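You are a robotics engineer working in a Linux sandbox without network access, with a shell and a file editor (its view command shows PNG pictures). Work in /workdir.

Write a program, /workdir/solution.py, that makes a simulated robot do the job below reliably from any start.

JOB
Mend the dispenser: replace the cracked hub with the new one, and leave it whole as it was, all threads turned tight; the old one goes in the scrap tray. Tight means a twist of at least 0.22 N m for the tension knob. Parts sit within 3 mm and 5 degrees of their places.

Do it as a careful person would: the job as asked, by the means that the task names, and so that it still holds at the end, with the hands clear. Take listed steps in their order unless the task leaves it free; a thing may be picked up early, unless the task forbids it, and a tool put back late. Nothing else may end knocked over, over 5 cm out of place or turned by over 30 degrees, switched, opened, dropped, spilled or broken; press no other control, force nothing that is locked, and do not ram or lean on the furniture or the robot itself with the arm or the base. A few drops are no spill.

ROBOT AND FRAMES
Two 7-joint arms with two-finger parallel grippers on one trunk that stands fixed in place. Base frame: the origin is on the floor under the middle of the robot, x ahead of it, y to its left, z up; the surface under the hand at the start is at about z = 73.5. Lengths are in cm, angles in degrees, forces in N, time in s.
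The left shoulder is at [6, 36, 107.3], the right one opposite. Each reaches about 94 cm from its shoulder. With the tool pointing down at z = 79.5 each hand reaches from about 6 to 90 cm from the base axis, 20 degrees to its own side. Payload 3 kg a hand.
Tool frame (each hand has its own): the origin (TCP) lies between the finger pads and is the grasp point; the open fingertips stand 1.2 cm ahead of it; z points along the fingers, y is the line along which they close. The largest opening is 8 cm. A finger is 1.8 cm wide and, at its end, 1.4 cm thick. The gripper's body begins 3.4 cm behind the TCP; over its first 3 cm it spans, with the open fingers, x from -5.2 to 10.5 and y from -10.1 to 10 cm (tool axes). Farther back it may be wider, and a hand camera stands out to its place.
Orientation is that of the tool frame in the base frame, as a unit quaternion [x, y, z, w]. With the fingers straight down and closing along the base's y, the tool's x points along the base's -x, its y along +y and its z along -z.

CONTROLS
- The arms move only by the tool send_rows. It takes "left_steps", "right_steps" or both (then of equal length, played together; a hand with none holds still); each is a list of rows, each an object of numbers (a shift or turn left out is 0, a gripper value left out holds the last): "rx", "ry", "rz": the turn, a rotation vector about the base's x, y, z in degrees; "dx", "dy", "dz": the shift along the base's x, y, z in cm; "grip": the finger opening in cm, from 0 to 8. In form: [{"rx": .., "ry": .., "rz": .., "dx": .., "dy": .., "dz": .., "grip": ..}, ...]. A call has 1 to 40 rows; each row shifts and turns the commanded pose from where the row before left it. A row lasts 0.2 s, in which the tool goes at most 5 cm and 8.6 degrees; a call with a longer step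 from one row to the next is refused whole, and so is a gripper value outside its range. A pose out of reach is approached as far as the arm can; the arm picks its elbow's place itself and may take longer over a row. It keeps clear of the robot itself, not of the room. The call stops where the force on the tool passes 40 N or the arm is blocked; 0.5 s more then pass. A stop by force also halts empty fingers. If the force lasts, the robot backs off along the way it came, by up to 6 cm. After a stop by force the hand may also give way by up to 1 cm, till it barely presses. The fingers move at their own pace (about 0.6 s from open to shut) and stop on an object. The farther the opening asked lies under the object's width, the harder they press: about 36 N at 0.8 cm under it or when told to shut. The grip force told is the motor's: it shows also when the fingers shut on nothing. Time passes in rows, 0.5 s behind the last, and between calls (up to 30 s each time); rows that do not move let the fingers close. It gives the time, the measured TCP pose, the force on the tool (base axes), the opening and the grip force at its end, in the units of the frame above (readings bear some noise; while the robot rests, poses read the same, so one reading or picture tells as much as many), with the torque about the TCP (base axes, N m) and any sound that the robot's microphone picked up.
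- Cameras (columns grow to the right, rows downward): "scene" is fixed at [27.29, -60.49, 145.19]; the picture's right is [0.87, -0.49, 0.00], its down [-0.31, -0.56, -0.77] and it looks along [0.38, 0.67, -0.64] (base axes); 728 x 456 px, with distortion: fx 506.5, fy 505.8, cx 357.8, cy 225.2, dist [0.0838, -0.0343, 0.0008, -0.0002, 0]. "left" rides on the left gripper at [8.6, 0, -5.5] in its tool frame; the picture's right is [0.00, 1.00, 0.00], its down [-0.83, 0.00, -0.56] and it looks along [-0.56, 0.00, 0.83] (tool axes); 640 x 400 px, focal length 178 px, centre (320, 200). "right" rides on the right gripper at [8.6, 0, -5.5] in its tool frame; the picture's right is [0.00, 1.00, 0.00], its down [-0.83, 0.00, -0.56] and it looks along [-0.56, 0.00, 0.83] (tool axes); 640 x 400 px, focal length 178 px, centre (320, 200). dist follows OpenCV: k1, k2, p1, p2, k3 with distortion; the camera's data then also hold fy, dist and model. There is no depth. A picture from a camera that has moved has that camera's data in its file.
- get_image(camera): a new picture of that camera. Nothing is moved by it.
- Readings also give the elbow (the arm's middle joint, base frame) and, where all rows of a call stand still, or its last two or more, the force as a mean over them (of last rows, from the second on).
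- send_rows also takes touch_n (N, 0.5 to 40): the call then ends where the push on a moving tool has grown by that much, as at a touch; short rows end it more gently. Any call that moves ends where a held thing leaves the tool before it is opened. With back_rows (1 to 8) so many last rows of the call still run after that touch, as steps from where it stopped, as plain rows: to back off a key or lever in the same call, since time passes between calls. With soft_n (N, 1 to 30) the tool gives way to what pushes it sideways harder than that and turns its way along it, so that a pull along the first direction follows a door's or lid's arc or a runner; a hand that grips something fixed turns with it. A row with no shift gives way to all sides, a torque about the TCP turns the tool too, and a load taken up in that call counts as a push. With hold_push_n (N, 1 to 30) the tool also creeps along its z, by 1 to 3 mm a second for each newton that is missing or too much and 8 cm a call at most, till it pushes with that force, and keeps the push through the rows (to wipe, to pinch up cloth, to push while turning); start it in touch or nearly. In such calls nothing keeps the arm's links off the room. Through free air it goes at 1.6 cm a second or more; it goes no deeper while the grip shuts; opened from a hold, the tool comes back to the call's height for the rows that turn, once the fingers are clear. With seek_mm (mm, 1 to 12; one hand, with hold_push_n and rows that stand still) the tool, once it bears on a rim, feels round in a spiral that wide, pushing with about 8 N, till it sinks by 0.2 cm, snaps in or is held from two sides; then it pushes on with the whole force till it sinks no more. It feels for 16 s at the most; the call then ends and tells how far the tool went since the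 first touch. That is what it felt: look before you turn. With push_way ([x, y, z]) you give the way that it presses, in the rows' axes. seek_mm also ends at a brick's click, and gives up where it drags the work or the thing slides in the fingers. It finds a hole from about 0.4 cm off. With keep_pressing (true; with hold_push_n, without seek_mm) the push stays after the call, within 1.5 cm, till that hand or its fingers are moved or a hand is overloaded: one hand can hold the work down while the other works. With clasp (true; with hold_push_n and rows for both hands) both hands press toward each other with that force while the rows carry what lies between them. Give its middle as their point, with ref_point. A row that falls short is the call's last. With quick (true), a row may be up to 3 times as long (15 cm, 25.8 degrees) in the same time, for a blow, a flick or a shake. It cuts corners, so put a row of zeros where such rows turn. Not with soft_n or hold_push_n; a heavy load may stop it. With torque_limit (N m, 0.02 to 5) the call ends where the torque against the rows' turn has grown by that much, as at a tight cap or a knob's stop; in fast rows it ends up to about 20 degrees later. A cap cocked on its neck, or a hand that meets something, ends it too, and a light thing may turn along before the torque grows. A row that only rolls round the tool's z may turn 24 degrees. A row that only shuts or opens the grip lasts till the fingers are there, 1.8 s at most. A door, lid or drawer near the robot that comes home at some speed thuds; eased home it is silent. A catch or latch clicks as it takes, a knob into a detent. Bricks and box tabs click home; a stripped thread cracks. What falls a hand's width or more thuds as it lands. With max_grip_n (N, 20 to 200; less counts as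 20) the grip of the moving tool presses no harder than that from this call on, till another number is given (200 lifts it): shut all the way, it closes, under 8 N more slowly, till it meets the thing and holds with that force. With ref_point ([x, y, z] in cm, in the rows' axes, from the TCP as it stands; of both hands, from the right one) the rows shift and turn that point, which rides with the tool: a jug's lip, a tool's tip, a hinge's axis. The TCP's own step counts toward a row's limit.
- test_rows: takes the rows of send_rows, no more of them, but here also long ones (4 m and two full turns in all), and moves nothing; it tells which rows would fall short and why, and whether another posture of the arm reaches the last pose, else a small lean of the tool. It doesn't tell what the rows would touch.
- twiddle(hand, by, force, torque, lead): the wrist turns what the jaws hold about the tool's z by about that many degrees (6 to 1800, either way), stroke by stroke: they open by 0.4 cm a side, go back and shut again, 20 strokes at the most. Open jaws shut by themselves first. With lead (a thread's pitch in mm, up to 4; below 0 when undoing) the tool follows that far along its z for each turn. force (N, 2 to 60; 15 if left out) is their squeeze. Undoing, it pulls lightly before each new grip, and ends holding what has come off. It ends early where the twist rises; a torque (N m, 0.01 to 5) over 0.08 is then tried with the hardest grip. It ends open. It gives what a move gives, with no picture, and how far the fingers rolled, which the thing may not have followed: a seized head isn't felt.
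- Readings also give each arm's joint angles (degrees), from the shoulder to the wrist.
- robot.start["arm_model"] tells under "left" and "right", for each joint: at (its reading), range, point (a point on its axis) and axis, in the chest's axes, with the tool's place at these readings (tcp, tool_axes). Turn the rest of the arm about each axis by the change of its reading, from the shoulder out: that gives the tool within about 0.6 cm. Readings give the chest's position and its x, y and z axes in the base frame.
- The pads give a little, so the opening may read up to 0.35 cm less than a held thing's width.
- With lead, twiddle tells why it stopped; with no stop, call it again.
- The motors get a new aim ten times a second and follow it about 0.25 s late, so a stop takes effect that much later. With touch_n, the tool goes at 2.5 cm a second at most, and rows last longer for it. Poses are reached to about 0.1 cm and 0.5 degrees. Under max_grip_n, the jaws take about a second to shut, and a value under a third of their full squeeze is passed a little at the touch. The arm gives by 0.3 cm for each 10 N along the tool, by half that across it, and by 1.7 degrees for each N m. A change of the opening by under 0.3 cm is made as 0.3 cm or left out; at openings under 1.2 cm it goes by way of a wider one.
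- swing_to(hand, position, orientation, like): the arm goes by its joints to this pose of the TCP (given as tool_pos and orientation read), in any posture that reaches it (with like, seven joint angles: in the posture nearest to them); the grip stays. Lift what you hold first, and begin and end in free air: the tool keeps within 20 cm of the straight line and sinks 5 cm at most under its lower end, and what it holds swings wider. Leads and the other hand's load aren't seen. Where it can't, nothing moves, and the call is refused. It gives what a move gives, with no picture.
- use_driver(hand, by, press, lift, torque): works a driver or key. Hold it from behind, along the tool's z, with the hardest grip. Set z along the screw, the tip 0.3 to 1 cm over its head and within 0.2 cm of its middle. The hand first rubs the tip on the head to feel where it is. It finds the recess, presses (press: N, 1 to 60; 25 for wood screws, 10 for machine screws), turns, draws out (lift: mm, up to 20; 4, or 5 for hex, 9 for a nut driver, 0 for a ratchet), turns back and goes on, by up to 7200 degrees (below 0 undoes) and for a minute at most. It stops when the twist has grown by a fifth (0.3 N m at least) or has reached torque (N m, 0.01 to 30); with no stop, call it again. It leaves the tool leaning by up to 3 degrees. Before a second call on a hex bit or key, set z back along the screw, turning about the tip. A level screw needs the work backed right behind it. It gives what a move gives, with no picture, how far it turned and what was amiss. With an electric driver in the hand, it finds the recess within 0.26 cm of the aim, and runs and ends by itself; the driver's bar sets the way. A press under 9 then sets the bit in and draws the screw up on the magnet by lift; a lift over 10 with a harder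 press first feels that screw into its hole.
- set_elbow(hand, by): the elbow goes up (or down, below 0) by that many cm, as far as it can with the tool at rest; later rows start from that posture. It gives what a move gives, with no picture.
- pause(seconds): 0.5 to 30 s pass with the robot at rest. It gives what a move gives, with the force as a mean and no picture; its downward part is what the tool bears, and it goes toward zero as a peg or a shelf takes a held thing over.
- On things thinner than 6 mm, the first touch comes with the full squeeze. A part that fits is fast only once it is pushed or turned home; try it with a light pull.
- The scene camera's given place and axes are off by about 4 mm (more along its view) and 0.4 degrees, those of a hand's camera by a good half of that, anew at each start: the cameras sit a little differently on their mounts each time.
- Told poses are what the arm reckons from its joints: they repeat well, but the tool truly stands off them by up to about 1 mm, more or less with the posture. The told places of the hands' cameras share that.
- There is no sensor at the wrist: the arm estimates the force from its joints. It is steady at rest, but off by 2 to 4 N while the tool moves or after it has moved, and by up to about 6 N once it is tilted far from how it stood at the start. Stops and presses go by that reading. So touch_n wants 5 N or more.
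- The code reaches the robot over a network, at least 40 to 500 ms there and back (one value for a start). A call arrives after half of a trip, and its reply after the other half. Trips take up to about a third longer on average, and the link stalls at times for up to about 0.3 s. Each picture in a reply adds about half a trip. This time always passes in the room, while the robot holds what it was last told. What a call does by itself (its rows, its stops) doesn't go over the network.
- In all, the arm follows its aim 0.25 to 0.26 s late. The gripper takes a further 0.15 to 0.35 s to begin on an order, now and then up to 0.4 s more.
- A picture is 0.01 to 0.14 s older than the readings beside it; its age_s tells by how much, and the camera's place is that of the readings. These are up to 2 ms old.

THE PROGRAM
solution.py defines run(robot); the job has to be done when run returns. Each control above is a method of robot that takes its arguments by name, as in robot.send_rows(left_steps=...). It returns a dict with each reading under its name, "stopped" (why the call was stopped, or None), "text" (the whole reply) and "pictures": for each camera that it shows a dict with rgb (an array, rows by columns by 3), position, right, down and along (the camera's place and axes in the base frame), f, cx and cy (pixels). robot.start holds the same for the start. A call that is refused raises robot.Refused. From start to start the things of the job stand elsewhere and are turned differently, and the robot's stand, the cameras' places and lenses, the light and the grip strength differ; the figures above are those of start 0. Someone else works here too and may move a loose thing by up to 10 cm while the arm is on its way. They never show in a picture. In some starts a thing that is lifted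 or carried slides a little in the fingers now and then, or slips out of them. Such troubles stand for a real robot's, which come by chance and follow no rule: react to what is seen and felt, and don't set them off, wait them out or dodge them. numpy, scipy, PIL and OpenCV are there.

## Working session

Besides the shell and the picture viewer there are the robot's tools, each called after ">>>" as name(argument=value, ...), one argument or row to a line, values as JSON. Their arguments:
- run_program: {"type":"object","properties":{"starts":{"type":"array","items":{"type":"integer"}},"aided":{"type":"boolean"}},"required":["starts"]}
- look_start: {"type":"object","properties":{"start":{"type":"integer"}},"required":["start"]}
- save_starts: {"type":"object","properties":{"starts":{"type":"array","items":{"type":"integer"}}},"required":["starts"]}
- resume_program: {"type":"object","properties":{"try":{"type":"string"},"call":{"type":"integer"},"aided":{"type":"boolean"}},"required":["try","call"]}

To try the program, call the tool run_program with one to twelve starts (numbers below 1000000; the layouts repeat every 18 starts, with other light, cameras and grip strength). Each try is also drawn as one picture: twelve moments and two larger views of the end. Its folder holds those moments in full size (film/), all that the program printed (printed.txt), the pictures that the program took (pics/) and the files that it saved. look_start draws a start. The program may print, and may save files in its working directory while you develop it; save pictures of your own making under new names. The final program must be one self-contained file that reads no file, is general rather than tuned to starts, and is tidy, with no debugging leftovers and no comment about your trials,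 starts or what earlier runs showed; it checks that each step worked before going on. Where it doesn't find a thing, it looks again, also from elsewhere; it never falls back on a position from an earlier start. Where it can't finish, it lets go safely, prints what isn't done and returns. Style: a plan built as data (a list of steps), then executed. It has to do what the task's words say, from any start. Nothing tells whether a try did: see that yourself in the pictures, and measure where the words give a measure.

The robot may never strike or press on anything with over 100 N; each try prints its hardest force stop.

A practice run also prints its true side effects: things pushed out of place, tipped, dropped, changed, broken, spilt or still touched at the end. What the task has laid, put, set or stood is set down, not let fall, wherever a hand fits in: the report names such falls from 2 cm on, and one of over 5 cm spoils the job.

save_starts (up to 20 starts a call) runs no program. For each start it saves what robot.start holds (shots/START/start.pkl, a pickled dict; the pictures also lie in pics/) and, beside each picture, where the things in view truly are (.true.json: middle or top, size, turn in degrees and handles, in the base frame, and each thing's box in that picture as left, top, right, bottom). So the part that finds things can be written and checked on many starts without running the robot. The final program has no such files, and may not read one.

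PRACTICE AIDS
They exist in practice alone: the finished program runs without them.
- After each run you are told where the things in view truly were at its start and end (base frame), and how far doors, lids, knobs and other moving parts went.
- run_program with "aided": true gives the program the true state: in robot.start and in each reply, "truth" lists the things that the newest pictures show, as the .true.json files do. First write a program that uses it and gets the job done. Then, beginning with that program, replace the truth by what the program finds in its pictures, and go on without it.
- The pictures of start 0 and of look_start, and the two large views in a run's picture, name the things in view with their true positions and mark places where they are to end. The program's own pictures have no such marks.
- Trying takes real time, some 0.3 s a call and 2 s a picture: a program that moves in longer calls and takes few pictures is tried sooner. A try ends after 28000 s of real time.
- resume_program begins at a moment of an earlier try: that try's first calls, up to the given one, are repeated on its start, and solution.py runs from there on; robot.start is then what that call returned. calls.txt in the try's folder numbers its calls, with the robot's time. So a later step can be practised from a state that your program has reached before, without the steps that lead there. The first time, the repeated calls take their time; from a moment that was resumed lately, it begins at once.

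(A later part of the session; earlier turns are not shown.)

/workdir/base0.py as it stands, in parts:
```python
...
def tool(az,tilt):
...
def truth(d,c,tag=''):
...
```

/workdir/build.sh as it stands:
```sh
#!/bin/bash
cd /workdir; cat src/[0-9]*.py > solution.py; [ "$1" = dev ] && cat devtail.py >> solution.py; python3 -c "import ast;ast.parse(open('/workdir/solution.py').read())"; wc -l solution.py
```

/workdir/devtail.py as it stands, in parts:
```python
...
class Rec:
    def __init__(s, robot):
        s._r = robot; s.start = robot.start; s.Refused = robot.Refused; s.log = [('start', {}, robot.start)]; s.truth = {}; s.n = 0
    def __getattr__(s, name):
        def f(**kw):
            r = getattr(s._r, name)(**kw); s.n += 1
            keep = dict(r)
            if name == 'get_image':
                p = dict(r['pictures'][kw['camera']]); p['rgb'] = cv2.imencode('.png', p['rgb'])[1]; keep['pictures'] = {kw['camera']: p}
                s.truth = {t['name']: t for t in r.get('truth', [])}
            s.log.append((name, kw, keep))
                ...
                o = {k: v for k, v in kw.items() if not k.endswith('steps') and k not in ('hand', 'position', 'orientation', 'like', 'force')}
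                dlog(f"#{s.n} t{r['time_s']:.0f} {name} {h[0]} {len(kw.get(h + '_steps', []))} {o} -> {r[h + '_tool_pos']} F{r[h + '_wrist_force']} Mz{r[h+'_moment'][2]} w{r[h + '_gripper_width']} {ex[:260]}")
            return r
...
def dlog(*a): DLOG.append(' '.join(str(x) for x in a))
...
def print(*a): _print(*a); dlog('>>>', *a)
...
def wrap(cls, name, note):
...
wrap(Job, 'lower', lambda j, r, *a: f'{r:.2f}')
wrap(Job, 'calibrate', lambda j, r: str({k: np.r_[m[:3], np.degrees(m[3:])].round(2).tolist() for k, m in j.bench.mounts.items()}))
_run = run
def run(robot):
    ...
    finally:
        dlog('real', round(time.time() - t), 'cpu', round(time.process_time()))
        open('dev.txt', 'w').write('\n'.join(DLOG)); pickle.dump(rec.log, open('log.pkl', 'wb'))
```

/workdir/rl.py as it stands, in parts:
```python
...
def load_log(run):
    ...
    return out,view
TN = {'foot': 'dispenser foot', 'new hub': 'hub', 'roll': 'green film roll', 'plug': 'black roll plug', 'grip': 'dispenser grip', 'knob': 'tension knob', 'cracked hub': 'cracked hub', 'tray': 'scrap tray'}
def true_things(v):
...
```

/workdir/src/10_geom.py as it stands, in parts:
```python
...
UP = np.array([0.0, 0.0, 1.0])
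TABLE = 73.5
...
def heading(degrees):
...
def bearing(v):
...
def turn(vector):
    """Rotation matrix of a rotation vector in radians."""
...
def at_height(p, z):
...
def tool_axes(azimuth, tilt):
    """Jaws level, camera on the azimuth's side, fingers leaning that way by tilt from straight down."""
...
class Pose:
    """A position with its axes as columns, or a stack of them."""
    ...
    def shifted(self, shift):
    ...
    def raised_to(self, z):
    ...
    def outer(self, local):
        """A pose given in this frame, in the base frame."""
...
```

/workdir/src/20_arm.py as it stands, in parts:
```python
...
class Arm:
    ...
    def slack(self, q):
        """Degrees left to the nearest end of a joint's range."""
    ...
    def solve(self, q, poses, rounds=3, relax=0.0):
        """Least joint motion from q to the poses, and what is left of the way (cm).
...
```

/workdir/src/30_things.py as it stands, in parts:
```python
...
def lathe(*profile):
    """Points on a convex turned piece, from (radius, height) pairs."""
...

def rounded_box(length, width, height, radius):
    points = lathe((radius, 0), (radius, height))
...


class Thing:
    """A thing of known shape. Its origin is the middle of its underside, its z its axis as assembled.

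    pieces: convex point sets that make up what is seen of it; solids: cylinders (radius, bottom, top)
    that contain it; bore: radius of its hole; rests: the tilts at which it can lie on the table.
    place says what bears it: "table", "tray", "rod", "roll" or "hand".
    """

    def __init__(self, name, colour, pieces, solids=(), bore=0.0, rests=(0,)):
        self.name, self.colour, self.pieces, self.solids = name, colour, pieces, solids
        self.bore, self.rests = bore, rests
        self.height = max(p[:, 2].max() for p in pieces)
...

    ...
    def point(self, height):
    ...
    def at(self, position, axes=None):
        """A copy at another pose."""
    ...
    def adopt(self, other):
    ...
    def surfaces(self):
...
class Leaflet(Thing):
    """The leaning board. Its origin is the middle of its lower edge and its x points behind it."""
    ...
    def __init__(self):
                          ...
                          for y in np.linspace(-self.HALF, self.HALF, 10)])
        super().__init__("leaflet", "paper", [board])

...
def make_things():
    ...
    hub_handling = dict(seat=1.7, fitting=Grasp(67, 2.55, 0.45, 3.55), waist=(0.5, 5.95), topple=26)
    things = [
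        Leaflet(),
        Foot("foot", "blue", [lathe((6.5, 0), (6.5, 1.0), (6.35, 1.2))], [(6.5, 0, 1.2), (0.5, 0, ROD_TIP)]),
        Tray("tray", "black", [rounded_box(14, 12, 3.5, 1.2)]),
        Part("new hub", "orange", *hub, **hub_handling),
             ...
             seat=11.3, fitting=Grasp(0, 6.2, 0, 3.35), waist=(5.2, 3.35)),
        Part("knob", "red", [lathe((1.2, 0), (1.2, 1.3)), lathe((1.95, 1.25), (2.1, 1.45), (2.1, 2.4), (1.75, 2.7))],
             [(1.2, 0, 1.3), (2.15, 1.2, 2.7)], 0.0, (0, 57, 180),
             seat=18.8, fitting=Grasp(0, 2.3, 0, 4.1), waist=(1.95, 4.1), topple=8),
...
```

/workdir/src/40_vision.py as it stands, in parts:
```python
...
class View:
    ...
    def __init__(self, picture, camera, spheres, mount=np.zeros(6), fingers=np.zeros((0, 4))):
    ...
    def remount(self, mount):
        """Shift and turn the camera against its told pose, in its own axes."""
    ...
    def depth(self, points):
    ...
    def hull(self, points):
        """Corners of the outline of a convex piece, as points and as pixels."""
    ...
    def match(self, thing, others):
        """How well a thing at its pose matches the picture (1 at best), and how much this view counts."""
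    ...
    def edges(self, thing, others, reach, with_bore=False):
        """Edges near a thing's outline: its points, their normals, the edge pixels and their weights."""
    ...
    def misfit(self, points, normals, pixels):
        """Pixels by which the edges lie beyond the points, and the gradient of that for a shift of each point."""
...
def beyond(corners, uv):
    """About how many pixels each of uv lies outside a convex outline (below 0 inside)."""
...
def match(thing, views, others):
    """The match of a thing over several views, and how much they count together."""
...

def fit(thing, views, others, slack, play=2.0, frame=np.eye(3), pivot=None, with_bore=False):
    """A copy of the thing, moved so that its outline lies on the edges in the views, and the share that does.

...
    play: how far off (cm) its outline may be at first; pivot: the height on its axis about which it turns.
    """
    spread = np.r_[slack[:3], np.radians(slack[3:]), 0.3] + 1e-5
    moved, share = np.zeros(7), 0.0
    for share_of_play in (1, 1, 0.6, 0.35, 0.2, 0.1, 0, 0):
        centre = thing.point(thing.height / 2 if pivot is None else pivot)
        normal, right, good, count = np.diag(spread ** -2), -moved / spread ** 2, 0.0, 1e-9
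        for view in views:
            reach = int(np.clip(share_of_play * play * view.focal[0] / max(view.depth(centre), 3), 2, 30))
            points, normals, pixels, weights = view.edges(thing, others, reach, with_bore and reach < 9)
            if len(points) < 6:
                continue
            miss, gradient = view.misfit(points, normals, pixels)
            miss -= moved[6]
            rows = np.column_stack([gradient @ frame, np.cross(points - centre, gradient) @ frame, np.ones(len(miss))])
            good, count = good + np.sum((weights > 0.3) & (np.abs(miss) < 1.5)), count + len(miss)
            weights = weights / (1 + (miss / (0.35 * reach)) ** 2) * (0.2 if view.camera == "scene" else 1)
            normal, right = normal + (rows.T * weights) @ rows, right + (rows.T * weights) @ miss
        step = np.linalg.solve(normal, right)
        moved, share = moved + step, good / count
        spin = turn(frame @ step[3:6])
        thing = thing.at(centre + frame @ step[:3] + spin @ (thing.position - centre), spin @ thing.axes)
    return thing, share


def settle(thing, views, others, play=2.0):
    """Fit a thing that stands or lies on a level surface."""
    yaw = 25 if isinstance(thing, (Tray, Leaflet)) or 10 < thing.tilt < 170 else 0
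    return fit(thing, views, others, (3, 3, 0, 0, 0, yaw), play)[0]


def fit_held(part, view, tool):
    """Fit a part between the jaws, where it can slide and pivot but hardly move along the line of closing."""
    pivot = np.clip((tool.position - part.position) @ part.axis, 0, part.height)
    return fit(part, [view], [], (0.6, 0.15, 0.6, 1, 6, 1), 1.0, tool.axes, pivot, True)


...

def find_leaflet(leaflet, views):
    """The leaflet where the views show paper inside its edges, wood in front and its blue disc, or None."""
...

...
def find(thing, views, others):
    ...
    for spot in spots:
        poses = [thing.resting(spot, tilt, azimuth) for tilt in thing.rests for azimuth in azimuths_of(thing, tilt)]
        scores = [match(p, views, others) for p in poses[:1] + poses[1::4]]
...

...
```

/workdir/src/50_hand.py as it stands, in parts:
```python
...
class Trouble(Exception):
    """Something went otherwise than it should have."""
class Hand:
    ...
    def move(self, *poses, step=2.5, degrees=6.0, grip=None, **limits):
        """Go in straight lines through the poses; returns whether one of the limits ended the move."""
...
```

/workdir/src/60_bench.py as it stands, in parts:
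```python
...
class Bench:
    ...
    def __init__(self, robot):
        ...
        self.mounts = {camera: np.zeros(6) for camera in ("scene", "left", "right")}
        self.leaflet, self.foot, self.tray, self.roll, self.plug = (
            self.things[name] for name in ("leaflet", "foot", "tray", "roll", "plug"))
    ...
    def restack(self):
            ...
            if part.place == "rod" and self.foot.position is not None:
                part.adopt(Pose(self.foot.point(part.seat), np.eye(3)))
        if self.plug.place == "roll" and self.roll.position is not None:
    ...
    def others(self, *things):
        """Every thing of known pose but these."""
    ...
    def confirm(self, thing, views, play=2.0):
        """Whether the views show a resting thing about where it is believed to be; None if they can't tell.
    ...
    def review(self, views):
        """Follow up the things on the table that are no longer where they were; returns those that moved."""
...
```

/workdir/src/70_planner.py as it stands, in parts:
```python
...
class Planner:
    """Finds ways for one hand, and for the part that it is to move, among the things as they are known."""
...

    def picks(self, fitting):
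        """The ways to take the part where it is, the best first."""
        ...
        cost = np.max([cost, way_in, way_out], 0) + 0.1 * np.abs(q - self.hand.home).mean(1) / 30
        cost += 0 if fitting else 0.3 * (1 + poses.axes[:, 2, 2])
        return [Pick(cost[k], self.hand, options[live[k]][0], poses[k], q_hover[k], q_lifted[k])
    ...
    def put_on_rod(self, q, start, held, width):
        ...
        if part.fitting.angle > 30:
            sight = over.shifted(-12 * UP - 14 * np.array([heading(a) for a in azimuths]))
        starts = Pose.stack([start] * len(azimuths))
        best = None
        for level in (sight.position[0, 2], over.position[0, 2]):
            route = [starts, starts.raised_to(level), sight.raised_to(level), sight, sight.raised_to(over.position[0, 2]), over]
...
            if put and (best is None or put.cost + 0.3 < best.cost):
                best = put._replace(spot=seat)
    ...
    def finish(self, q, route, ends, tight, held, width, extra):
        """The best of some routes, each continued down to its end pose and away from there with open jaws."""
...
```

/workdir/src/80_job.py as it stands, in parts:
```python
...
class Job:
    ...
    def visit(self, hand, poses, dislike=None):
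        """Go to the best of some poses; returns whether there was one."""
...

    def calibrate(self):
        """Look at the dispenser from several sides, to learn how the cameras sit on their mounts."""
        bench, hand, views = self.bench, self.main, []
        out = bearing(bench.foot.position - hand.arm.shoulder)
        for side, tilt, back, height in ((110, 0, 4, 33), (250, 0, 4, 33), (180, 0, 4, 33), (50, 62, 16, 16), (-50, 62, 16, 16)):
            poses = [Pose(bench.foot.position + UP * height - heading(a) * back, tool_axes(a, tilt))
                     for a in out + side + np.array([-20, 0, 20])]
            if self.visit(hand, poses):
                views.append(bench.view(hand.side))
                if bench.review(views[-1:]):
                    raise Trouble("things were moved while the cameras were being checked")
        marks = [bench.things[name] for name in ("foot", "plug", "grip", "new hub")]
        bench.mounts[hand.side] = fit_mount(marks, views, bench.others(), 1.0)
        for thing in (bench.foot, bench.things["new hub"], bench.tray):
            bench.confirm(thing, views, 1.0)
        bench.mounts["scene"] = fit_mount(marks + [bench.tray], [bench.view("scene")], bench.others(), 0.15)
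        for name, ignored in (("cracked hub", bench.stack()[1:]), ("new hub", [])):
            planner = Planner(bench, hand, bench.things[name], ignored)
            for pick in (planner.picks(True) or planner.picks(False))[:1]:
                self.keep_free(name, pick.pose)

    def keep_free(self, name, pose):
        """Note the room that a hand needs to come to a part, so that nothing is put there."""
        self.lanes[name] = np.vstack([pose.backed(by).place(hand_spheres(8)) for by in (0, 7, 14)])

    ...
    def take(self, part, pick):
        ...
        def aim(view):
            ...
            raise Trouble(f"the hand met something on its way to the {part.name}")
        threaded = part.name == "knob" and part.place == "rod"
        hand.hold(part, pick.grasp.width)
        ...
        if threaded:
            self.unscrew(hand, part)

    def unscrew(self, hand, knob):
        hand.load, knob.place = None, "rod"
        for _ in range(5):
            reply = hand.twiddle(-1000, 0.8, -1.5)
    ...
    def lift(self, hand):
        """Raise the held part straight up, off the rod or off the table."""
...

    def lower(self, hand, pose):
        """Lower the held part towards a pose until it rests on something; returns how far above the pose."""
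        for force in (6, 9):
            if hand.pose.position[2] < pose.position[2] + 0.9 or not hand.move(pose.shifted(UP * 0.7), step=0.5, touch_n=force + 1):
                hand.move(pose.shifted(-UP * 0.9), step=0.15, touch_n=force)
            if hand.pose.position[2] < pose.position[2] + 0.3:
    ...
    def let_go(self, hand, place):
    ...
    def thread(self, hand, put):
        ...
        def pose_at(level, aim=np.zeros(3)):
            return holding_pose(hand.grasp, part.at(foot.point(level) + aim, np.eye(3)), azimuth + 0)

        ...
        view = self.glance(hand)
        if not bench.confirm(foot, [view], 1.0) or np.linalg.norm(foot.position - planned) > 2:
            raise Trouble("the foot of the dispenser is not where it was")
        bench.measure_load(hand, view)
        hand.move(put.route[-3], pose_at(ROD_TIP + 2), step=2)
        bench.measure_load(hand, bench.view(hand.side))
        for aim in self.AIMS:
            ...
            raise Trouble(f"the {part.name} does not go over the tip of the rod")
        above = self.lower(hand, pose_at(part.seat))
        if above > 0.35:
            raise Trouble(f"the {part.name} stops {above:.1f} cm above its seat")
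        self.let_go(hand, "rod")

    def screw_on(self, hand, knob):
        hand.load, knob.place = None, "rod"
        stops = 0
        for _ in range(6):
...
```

View /workdir/v/z.png

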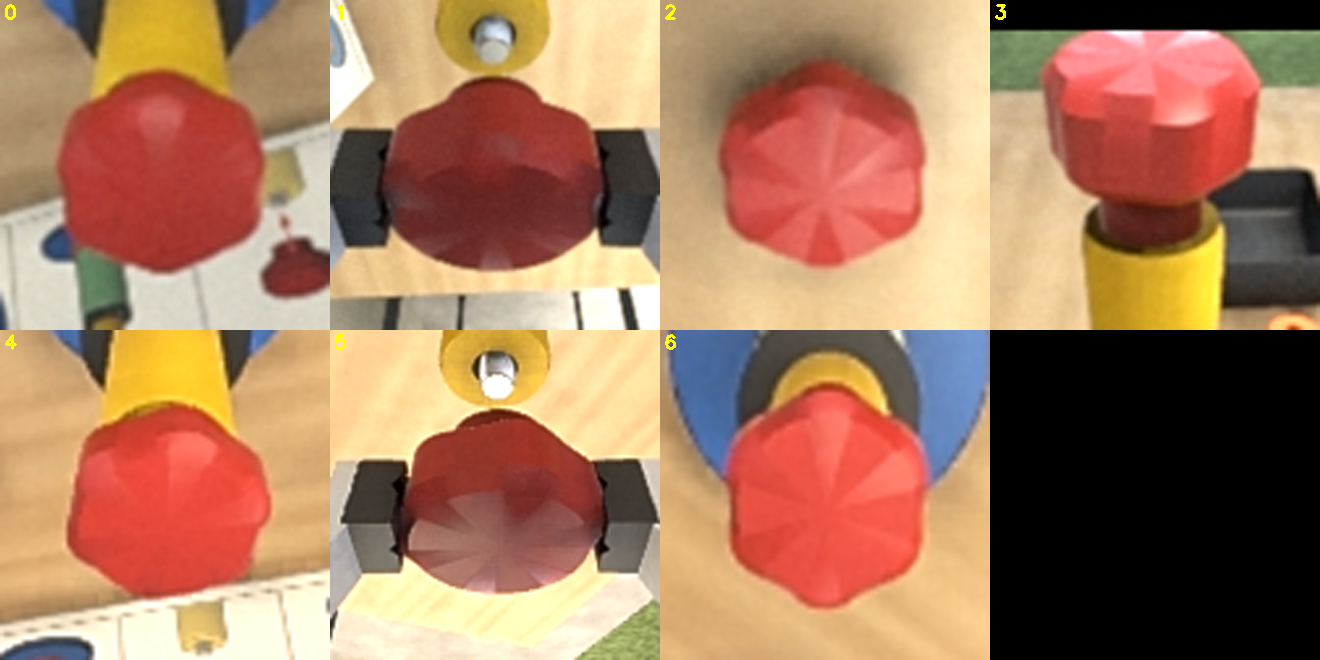

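```bash
cd /workdir && cat > t10.py <<'E'
from rl import *
from scipy.optimize import least_squares
np.set_printoptions(precision=3,suppress=True,linewidth=170)
def knob(p):
    R,hw,z0,z1,r2,z2,rb,Rl,zl=p
    a=np.radians((np.arange(6)[:,None]*60+[-hw,0,hw]).ravel()); rr=np.tile([1,1/np.cos(np.radians(hw))*0.995,1],6)
    ring=lambda r,z: np.column_stack([r*rr*np.cos(a),r*rr*np.sin(a),0*a+z])
    return Thing('knob','red',[lathe((rb,0),(rb,1.0)),np.vstack([ring(Rl,zl),ring(R,z0),ring(R,z1),lathe((r2,z2))])])
D=[]
for run,m in (('012_start0',[0.074,0.167,0.163,-0.116,0.167,0.132]),('012_start1',[-0.013,0.145,-0.48,-0.313,0.111,0.152])):
    out,view=load_log(run); m=np.r_[m[:3],np.radians(m[3:])]
    for n in out:
        if out[n][0]!='left' or (run[-1]=='1' and n>34): continue
        v=view(n,m); T=true_things(v)
        if 'knob' in T and np.linalg.norm(T['knob'].middle-v.eye)<26 and match(T['knob'],[v],[])[1]>.5: D.append((v,T,v.truth['tension knob']['yaw']))
print([d[0].n for d in D])
for off in (0,30):
  p=np.array([2.15,7,1.0,2.3,1.8,2.7,1.15,1.9,0.8]); x=np.r_[p,np.zeros(4*len(D))]
  def posed(x,i):
    v,T,yaw=D[i]; s=x[9+4*i:13+4*i]; return knob(x[:9]).at(T['knob'].position+s[:3],turn(UP*np.radians(yaw+off)))
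  for it in range(3):
    E=[D[i][0].edges(posed(x,i),[],[6,3,2][it]) for i in range(len(D))]
    def res(x):
        r=[(x[:9]-p)/[.3,4,.4,.3,.3,.05,.3,.3,.4],x[9:]/np.tile([.05,.05,.05,.3],len(D))]
        for i,(P,n,px,w) in enumerate(E):
            v=D[i][0]; d=np.min([beyond(v.hull(s)[1],px) for s in posed(x,i).surfaces()],0)
            r.append((d-x[12+4*i])*w*1.5)
        return np.concatenate(r)
    o=least_squares(res,x,loss='soft_l1',diff_step=None,max_nfev=15); x=o.x
  print(off,x[:9],o.cost,res(x)[9+4*len(D):].std()/1.5)
E
python3 t10.py
```

```text
[3, 5, 7, 10, 14, 18, 21, 30, 32, 38, 4, 7, 10, 13, 17, 21, 24, 33, 34]
0 [ 2.121 19.063  1.441  1.438  2.052  2.598  1.109  1.904  1.203] 838.4096226160843 0.9238998823590397
30 [2.193 6.711 1.332 2.439 1.811 2.73  1.167 1.951 1.102] 153.55269345320562 0.32542123356882396
```

```bash
cd /workdir && python3 - <<'E'
def sub(f,*pairs):
    s=open(f).read()
    for a,b in pairs:
        assert s.count(a)==1,(f,a,s.count(a)); s=s.replace(a,b)
    open(f,'w').write(s)
open('ed.py','w').write('''def sub(f,*pairs):
    f='/workdir/'+f; s=open(f).read()
    for a,b in pairs:
        assert s.count(a)==1,(f,a,s.count(a)); s=s.replace(a,b)
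    open(f,'w').write(s)
def cut(f,a,b,new):
    f='/workdir/'+f; s=open(f).read(); i=s.index(a); j=s.index(b,i) if b else len(s)
    open(f,'w').write(s[:i]+new+s[j:])
''')
from ed import *
sub('src/30_things.py',
('''def rounded_box(''','''def six_lobes(*profile):
    """Points on a piece with six rounded corners, from (radius, height) pairs."""
    a = np.radians(np.add.outer(np.arange(0, 360, 60), [-6.7, 0, 6.7]).ravel())
    return np.vstack([np.column_stack([r * np.cos(a), r * np.sin(a), np.full(a.size, z)]) for r, z in profile])


def rounded_box('''),
('''    def __init__(self, name, colour, pieces, solids=(), bore=0.0, rests=(0,)):
''','''    def __init__(self, name, colour, pieces, solids=(), bore=0.0, rests=(0,), spins=()):
'''),
("self.bore, self.rests = bore, rests","self.bore, self.rests, self.spins = bore, rests, spins"),
('''rests: the tilts at which it can lie on the table.
''','''rests: the tilts at which it can lie on the table;
    spins: for a thing that is not round, the turns about its axis from which to start fitting it.
'''),
('super().__init__("leaflet", "paper", [board])','super().__init__("leaflet", "paper", [board])'),
('[rounded_box(14, 12, 3.5, 1.2)])','[rounded_box(14, 12, 3.5, 1.2)], spins=(0,))'),
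('''[lathe((1.2, 0), (1.2, 1.3)), lathe((1.95, 1.25), (2.1, 1.45), (2.1, 2.4), (1.75, 2.7))],
             [(1.2, 0, 1.3), (2.15, 1.2, 2.7)], 0.0, (0, 57, 180),''','''[lathe((1.17, 0), (1.17, 1.1)), knob_head],
             [(1.2, 0, 1.1), (2.2, 1.1, 2.7)], 0.0, (0, 54, 180), (0, 20, 40),'''),
('''    things = [
        Leaflet(),''','''    knob_head = np.vstack([six_lobes((1.95, 1.1), (2.19, 1.33), (2.19, 2.44)), lathe((1.81, 2.72))])
    things = [
        Leaflet(),'''))
cut('src/40_vision.py','def fit(thing','def find_leaflet','''def fit(thing, views, others, slack, play=2.0, frame=np.eye(3), pivot=None, with_bore=False):
    """A copy of the thing, moved so that its outline lies on the edges in the views, and the share that does.

    slack: how far it may be expected to be shifted along (cm) and turned about (degrees) the frame's axes;
    play: how far off (cm) its outline may be at first; pivot: the height on its axis about which it turns.
    """
    spread = np.r_[slack[:3], np.radians(slack[3:]), 0.4 * bool(thing.spins), 0.3] + 1e-5

    def refine(pose):
        moved, share = np.zeros(8), 0.0
        for share_of_play in (1, 1, 0.6, 0.35, 0.2, 0.1, 0, 0):
            centre = pose.point(pose.height / 2 if pivot is None else pivot)
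            normal, right, good, count = np.diag(spread ** -2), -moved / spread ** 2, 0.0, 1e-9
            for view in views:
                reach = int(np.clip(share_of_play * play * view.focal[0] / max(view.depth(centre), 3), 2, 30))
                points, normals, pixels, weights = view.edges(pose, others, reach, with_bore and reach < 9)
                if len(points) < 6:
                    continue
                miss, gradient = view.misfit(points, normals, pixels)
                miss -= moved[7]
                lever = np.cross(points - centre, gradient)
                rows = np.column_stack([gradient @ frame, lever @ frame, lever @ pose.axis, np.ones(len(miss))])
                good, count = good + np.sum((weights > 0.3) * np.exp(-0.3 * miss ** 2)), count + len(miss)
                weights = weights / (1 + (miss / (0.35 * reach)) ** 2) * (0.2 if view.camera == "scene" else 1)
                normal, right = normal + (rows.T * weights) @ rows, right + (rows.T * weights) @ miss
            step = np.linalg.solve(normal, right)
            moved, share = moved + step, good / count
            spin = turn(frame @ step[3:6] + pose.axis * step[6])
            pose = pose.at(centre + frame @ step[:3] + spin @ (pose.position - centre), spin @ pose.axes)
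        return pose, share

    starts = [thing.at(thing.position, thing.axes @ turn(UP * np.radians(spin))) for spin in thing.spins or [0]]
    return max(map(refine, starts), key=lambda result: result[1])


def settle(thing, views, others, play=2.0):
    """Fit a thing that stands or lies on a level surface."""
    return fit(thing, views, others, (3, 3, 0, 0, 0, 25 if 10 < thing.tilt < 170 else 0), play)[0]


def fit_held(part, view, tool):
    """Fit a part between the jaws, where it can slide and pivot but hardly move along the line of closing."""
    pivot = np.clip((tool.position - part.position) @ part.axis, 0, part.height)
    return fit(part, [view], [], (0.6, 0.15, 0.6, 1, 6, 1), 1.0, tool.axes, pivot, True)


def fit_mount(groups, views, others, doubt):
    """The shift and turn of a camera on its mount with which its views agree on where some things stand.

    The things of a group stand on one axis, which may be as far as doubt (cm) from where it is believed to be.
    """
    marks = [(g, thing) for g, group in enumerate(groups) for thing in group]
    spread = np.r_[[0.3] * 3, np.radians([0.35] * 3), [0.03] * 3 * len(views), [doubt] * 2 * len(groups), [0.3] * len(marks)]
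    state = np.zeros(len(spread))
    for reach in (12, 8, 5, 3, 2, 2):
        normal, right = np.diag(spread ** -2), -state / spread ** 2
        for i, view in enumerate(views):
            view.remount(state[:6])
            stray = slice(6 + 3 * i, 9 + 3 * i)
            view.eye = view.eye + state[stray]
            for k, (g, thing) in enumerate(marks):
                shift, blur = 6 + 3 * len(views) + 2 * g + np.arange(2), k - len(marks)
                thing = thing.at(thing.position + [*state[shift], 0])
                points, normals, pixels, weights = view.edges(thing, [o for o in others if o.name != thing.name], reach)
                miss, gradient = view.misfit(points, normals, pixels)
                miss -= state[blur]
                rows = np.zeros((len(miss), len(state)))
                rows[:, :3], rows[:, stray] = -gradient @ view.axes, -gradient
                rows[:, 3:6] = -np.cross(points - view.eye, gradient) @ view.axes
                rows[:, shift], rows[:, blur] = gradient[:, :2], 1
                weights = weights / (1 + (miss / (0.3 * reach)) ** 2)
                normal, right = normal + (rows.T * weights) @ rows, right + (rows.T * weights) @ miss
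        state = state + np.linalg.solve(normal, right)
    for view in views:
        view.remount(state[:6])
    return state[:6]


''')
sub('src/60_bench.py',("part.adopt(Pose(self.foot.point(part.seat), np.eye(3)))","part.position = self.foot.point(part.seat)"),
('''        self.leaflet, self.foot,''','''        self.rod_azimuth = None
        self.leaflet, self.foot,'''))
sub('src/70_planner.py',
('''            sight = over.shifted(-12 * UP - 14 * np.array([heading(a) for a in azimuths]))
''','''            sight = Pose.stack([Pose(at_height(foot.position - 14 * heading(a), TABLE + 15), tool_axes(a, 48)) for a in azimuths])
'''),
('''        for level in (sight.position[0, 2], over.position[0, 2]):
            route = [starts, starts.raised_to(level), sight.raised_to(level), sight, sight.raised_to(over.position[0, 2]), over]
            put = self.finish(q, route, ends, self.stack, held, width, 0.002 * np.abs(azimuths - start.azimuth))
''','''        high = Pose(sight.raised_to(over.position[0, 2]).position, over.axes)
        extra = 0.002 * np.abs(azimuths - start.azimuth) + self.off_side(azimuths)
        for level in (sight.position[0, 2], over.position[0, 2]):
            route = [starts, starts.raised_to(level), sight.raised_to(level), sight, high, over]
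            put = self.finish(q, route, ends, self.stack, held, width, extra)
'''),
('''    def picks(self, fitting):''','''    def off_side(self, azimuths):
        """Side grasps at the rod keep to one azimuth, so that what is left of the camera's errors cancels."""
        if self.part.fitting.angle < 30 or self.bench.rod_azimuth is None:
            return 0.0
        return 0.006 * np.minimum(np.abs((azimuths - self.bench.rod_azimuth + 180) % 360 - 180), 60)

    def picks(self, fitting):'''),
('''        cost += 0 if fitting else''','''        cost += self.off_side(np.array([options[k][1] for k in live])) if part.place == "rod" else 0
        cost += 0 if fitting else'''))
cut('src/80_job.py','    def calibrate(self):','    def keep_free','''    def calibrate(self):
        """Look at the dispenser from several sides, to learn how the cameras sit on their mounts."""
        bench, hand, views = self.bench, self.main, []
        foot, hub, knob = bench.foot, bench.things["new hub"], bench.things["knob"]
        out = bearing(foot.position - hand.arm.shoulder)
        for side, tilt, back, height in ((180, 0, 0, 33), (90, 0, 0, 26), (270, 0, 0, 26), (50, 67, 9, 11), (-50, 67, 9, 11)):
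            poses = [Pose(foot.position + UP * height - heading(a) * back, tool_axes(a, tilt))
                     for a in out + side + np.array([-20, -10, 0, 10, 20])]
            if self.visit(hand, poses):
                views.append(bench.view(hand.side))
                if bench.review(views[-1:]):
                    raise Trouble("things were moved while the cameras were being checked")
        knob.axes = settle(knob, views, bench.others(knob), 1.0).axes
        stack = [bench.things[name] for name in ("foot", "plug", "grip", "knob")]
        bench.mounts[hand.side] = fit_mount([stack, [hub]], views, bench.others(), 1.0)
        for thing in (foot, hub, bench.tray):
            bench.confirm(thing, views, 1.0)
        bench.mounts["scene"] = fit_mount([stack, [hub], [bench.tray]], [bench.view("scene")], bench.others(), 0.15)
        for part, ignored in ((bench.things["cracked hub"], bench.stack()[1:]), (hub, [])):
            planner = Planner(bench, hand, part, ignored)
            for pick in (planner.picks(True) or planner.picks(False))[:1]:
                self.keep_free(part.name, pick.pose)

''')
sub('src/80_job.py',
('''            self.unscrew(hand, part)

''','''            self.unscrew(hand, part)
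            self.lift(hand)
            hand.move(Pose(hand.aim.position, pose.axes), degrees=8)

'''),
('''        threaded = part.name''','''        if part.place == "rod":
            bench.rod_azimuth = pose.azimuth if part.fitting.angle > 30 else bench.rod_azimuth
        threaded = part.name'''),
('''        for force in (6, 9):
            if hand.pose.position[2] < pose.position[2] + 0.9 or not hand.move(pose.shifted(UP * 0.7), step=0.5, touch_n=force + 1):
''','''        for force in (6, 9):
            if hand.pose.position[2] < pose.position[2] + 0.9 or not hand.move(pose.shifted(UP * 0.7), step=0.5, touch_n=force + drag):
'''),
("    def lower(self, hand, pose):","    def lower(self, hand, pose, drag=1):"),
("above = self.lower(hand, pose_at(part.seat))","above = self.lower(hand, pose_at(part.seat), 7)"),
('''        if not bench.confirm(foot, [view], 1.0) or np.linalg.norm(foot.position - planned) > 2:
            raise Trouble("the foot of the dispenser is not where it was")
''','''        if not bench.confirm(foot, [view], 1.0) or np.linalg.norm(foot.position - planned) > 2:
            raise Trouble("the foot of the dispenser is not where it was")
        if part.fitting.angle > 30 and np.linalg.norm(foot.position - planned) < 0.25:
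            foot.position = planned
'''),
('''        self.let_go(hand, "rod")
''','''        self.let_go(hand, "rod")
        part.axes = np.eye(3)
        bench.rod_azimuth = azimuth if part.fitting.angle > 30 else bench.rod_azimuth
        bench.confirm(foot, [bench.view(hand.side)], 0.5)
'''),("azimuth + 0)","azimuth)"))
sub('devtail.py',("r = getattr(s._r, name)(**kw); s.n += 1","t0 = time.time(); r = getattr(s._r, name)(**kw); s.n += 1; s.spent[name] = s.spent.get(name, 0) + time.time() - t0"),
("s.truth = {}; s.n = 0","s.truth = {}; s.n = 0; s.spent = {}"),
("dlog('real',","dlog({k: round(v) for k, v in rec.spent.items()}, 'real',"),
("wrap(Job, 'calibrate', lambda j, r: str({k: np.r_[m[:3], np.degrees(m[3:])].round(2).tolist() for k, m in j.bench.mounts.items()}))","_fm = fit_mount\ndef fit_mount(g, v, *a):\n    m = _fm(g, v, *a); dlog('MOUNT', v[0].camera, np.r_[m[:3], np.degrees(m[3:])].round(3).tolist()); return m"),
("dlog(f\"#{s.n} t{","ex = ex.replace('the force on the tool changed by as much as was asked; the commanded pose now lies on', 'TOUCH')\n                dlog(f\"#{s.n} t{"))
E
python3 tplan.py "[0,4]" && ./build.sh dev
```

```text
0 main left spots 305 | knob>table l 0.0+0.4 az165>165 [50 20] t0 | grip>table l 0.0+0.5 az150>150 [56 38] t0 | roll>table l 0.1+0.7 az-90>-60 [77 44] t0 | crack>tray l 0.1+0.5 az30>-0 [ 61 -26] t26 | new h>rod l 0.2+0.1 az-75>-45 | roll>rod l 0.1+0.0 az-45>-45 | grip>rod l 0.0+0.0 az-180>-180 | knob>rod l 0.1+0.0 az150>150 17s
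4 main left spots 286 | knob>table l 0.0+0.5 az150>150 [50 41] t0 | grip>table l 0.0+0.6 az150>150 [68 50] t0 | roll>table l 0.1+1.0 az45>45 [44  5] t0 | crack>tray l 0.1+0.5 az-120>-120 [59 -6] t26 | new h>rod l 0.8+0.3 az-75>-120 | roll>rod l 0.1+0.0 az30>30 | grip>rod l 0.1+0.0 az-165>-165 | knob>rod l 0.1+0.1 az-180>-180 20s
1633 solution.py
```

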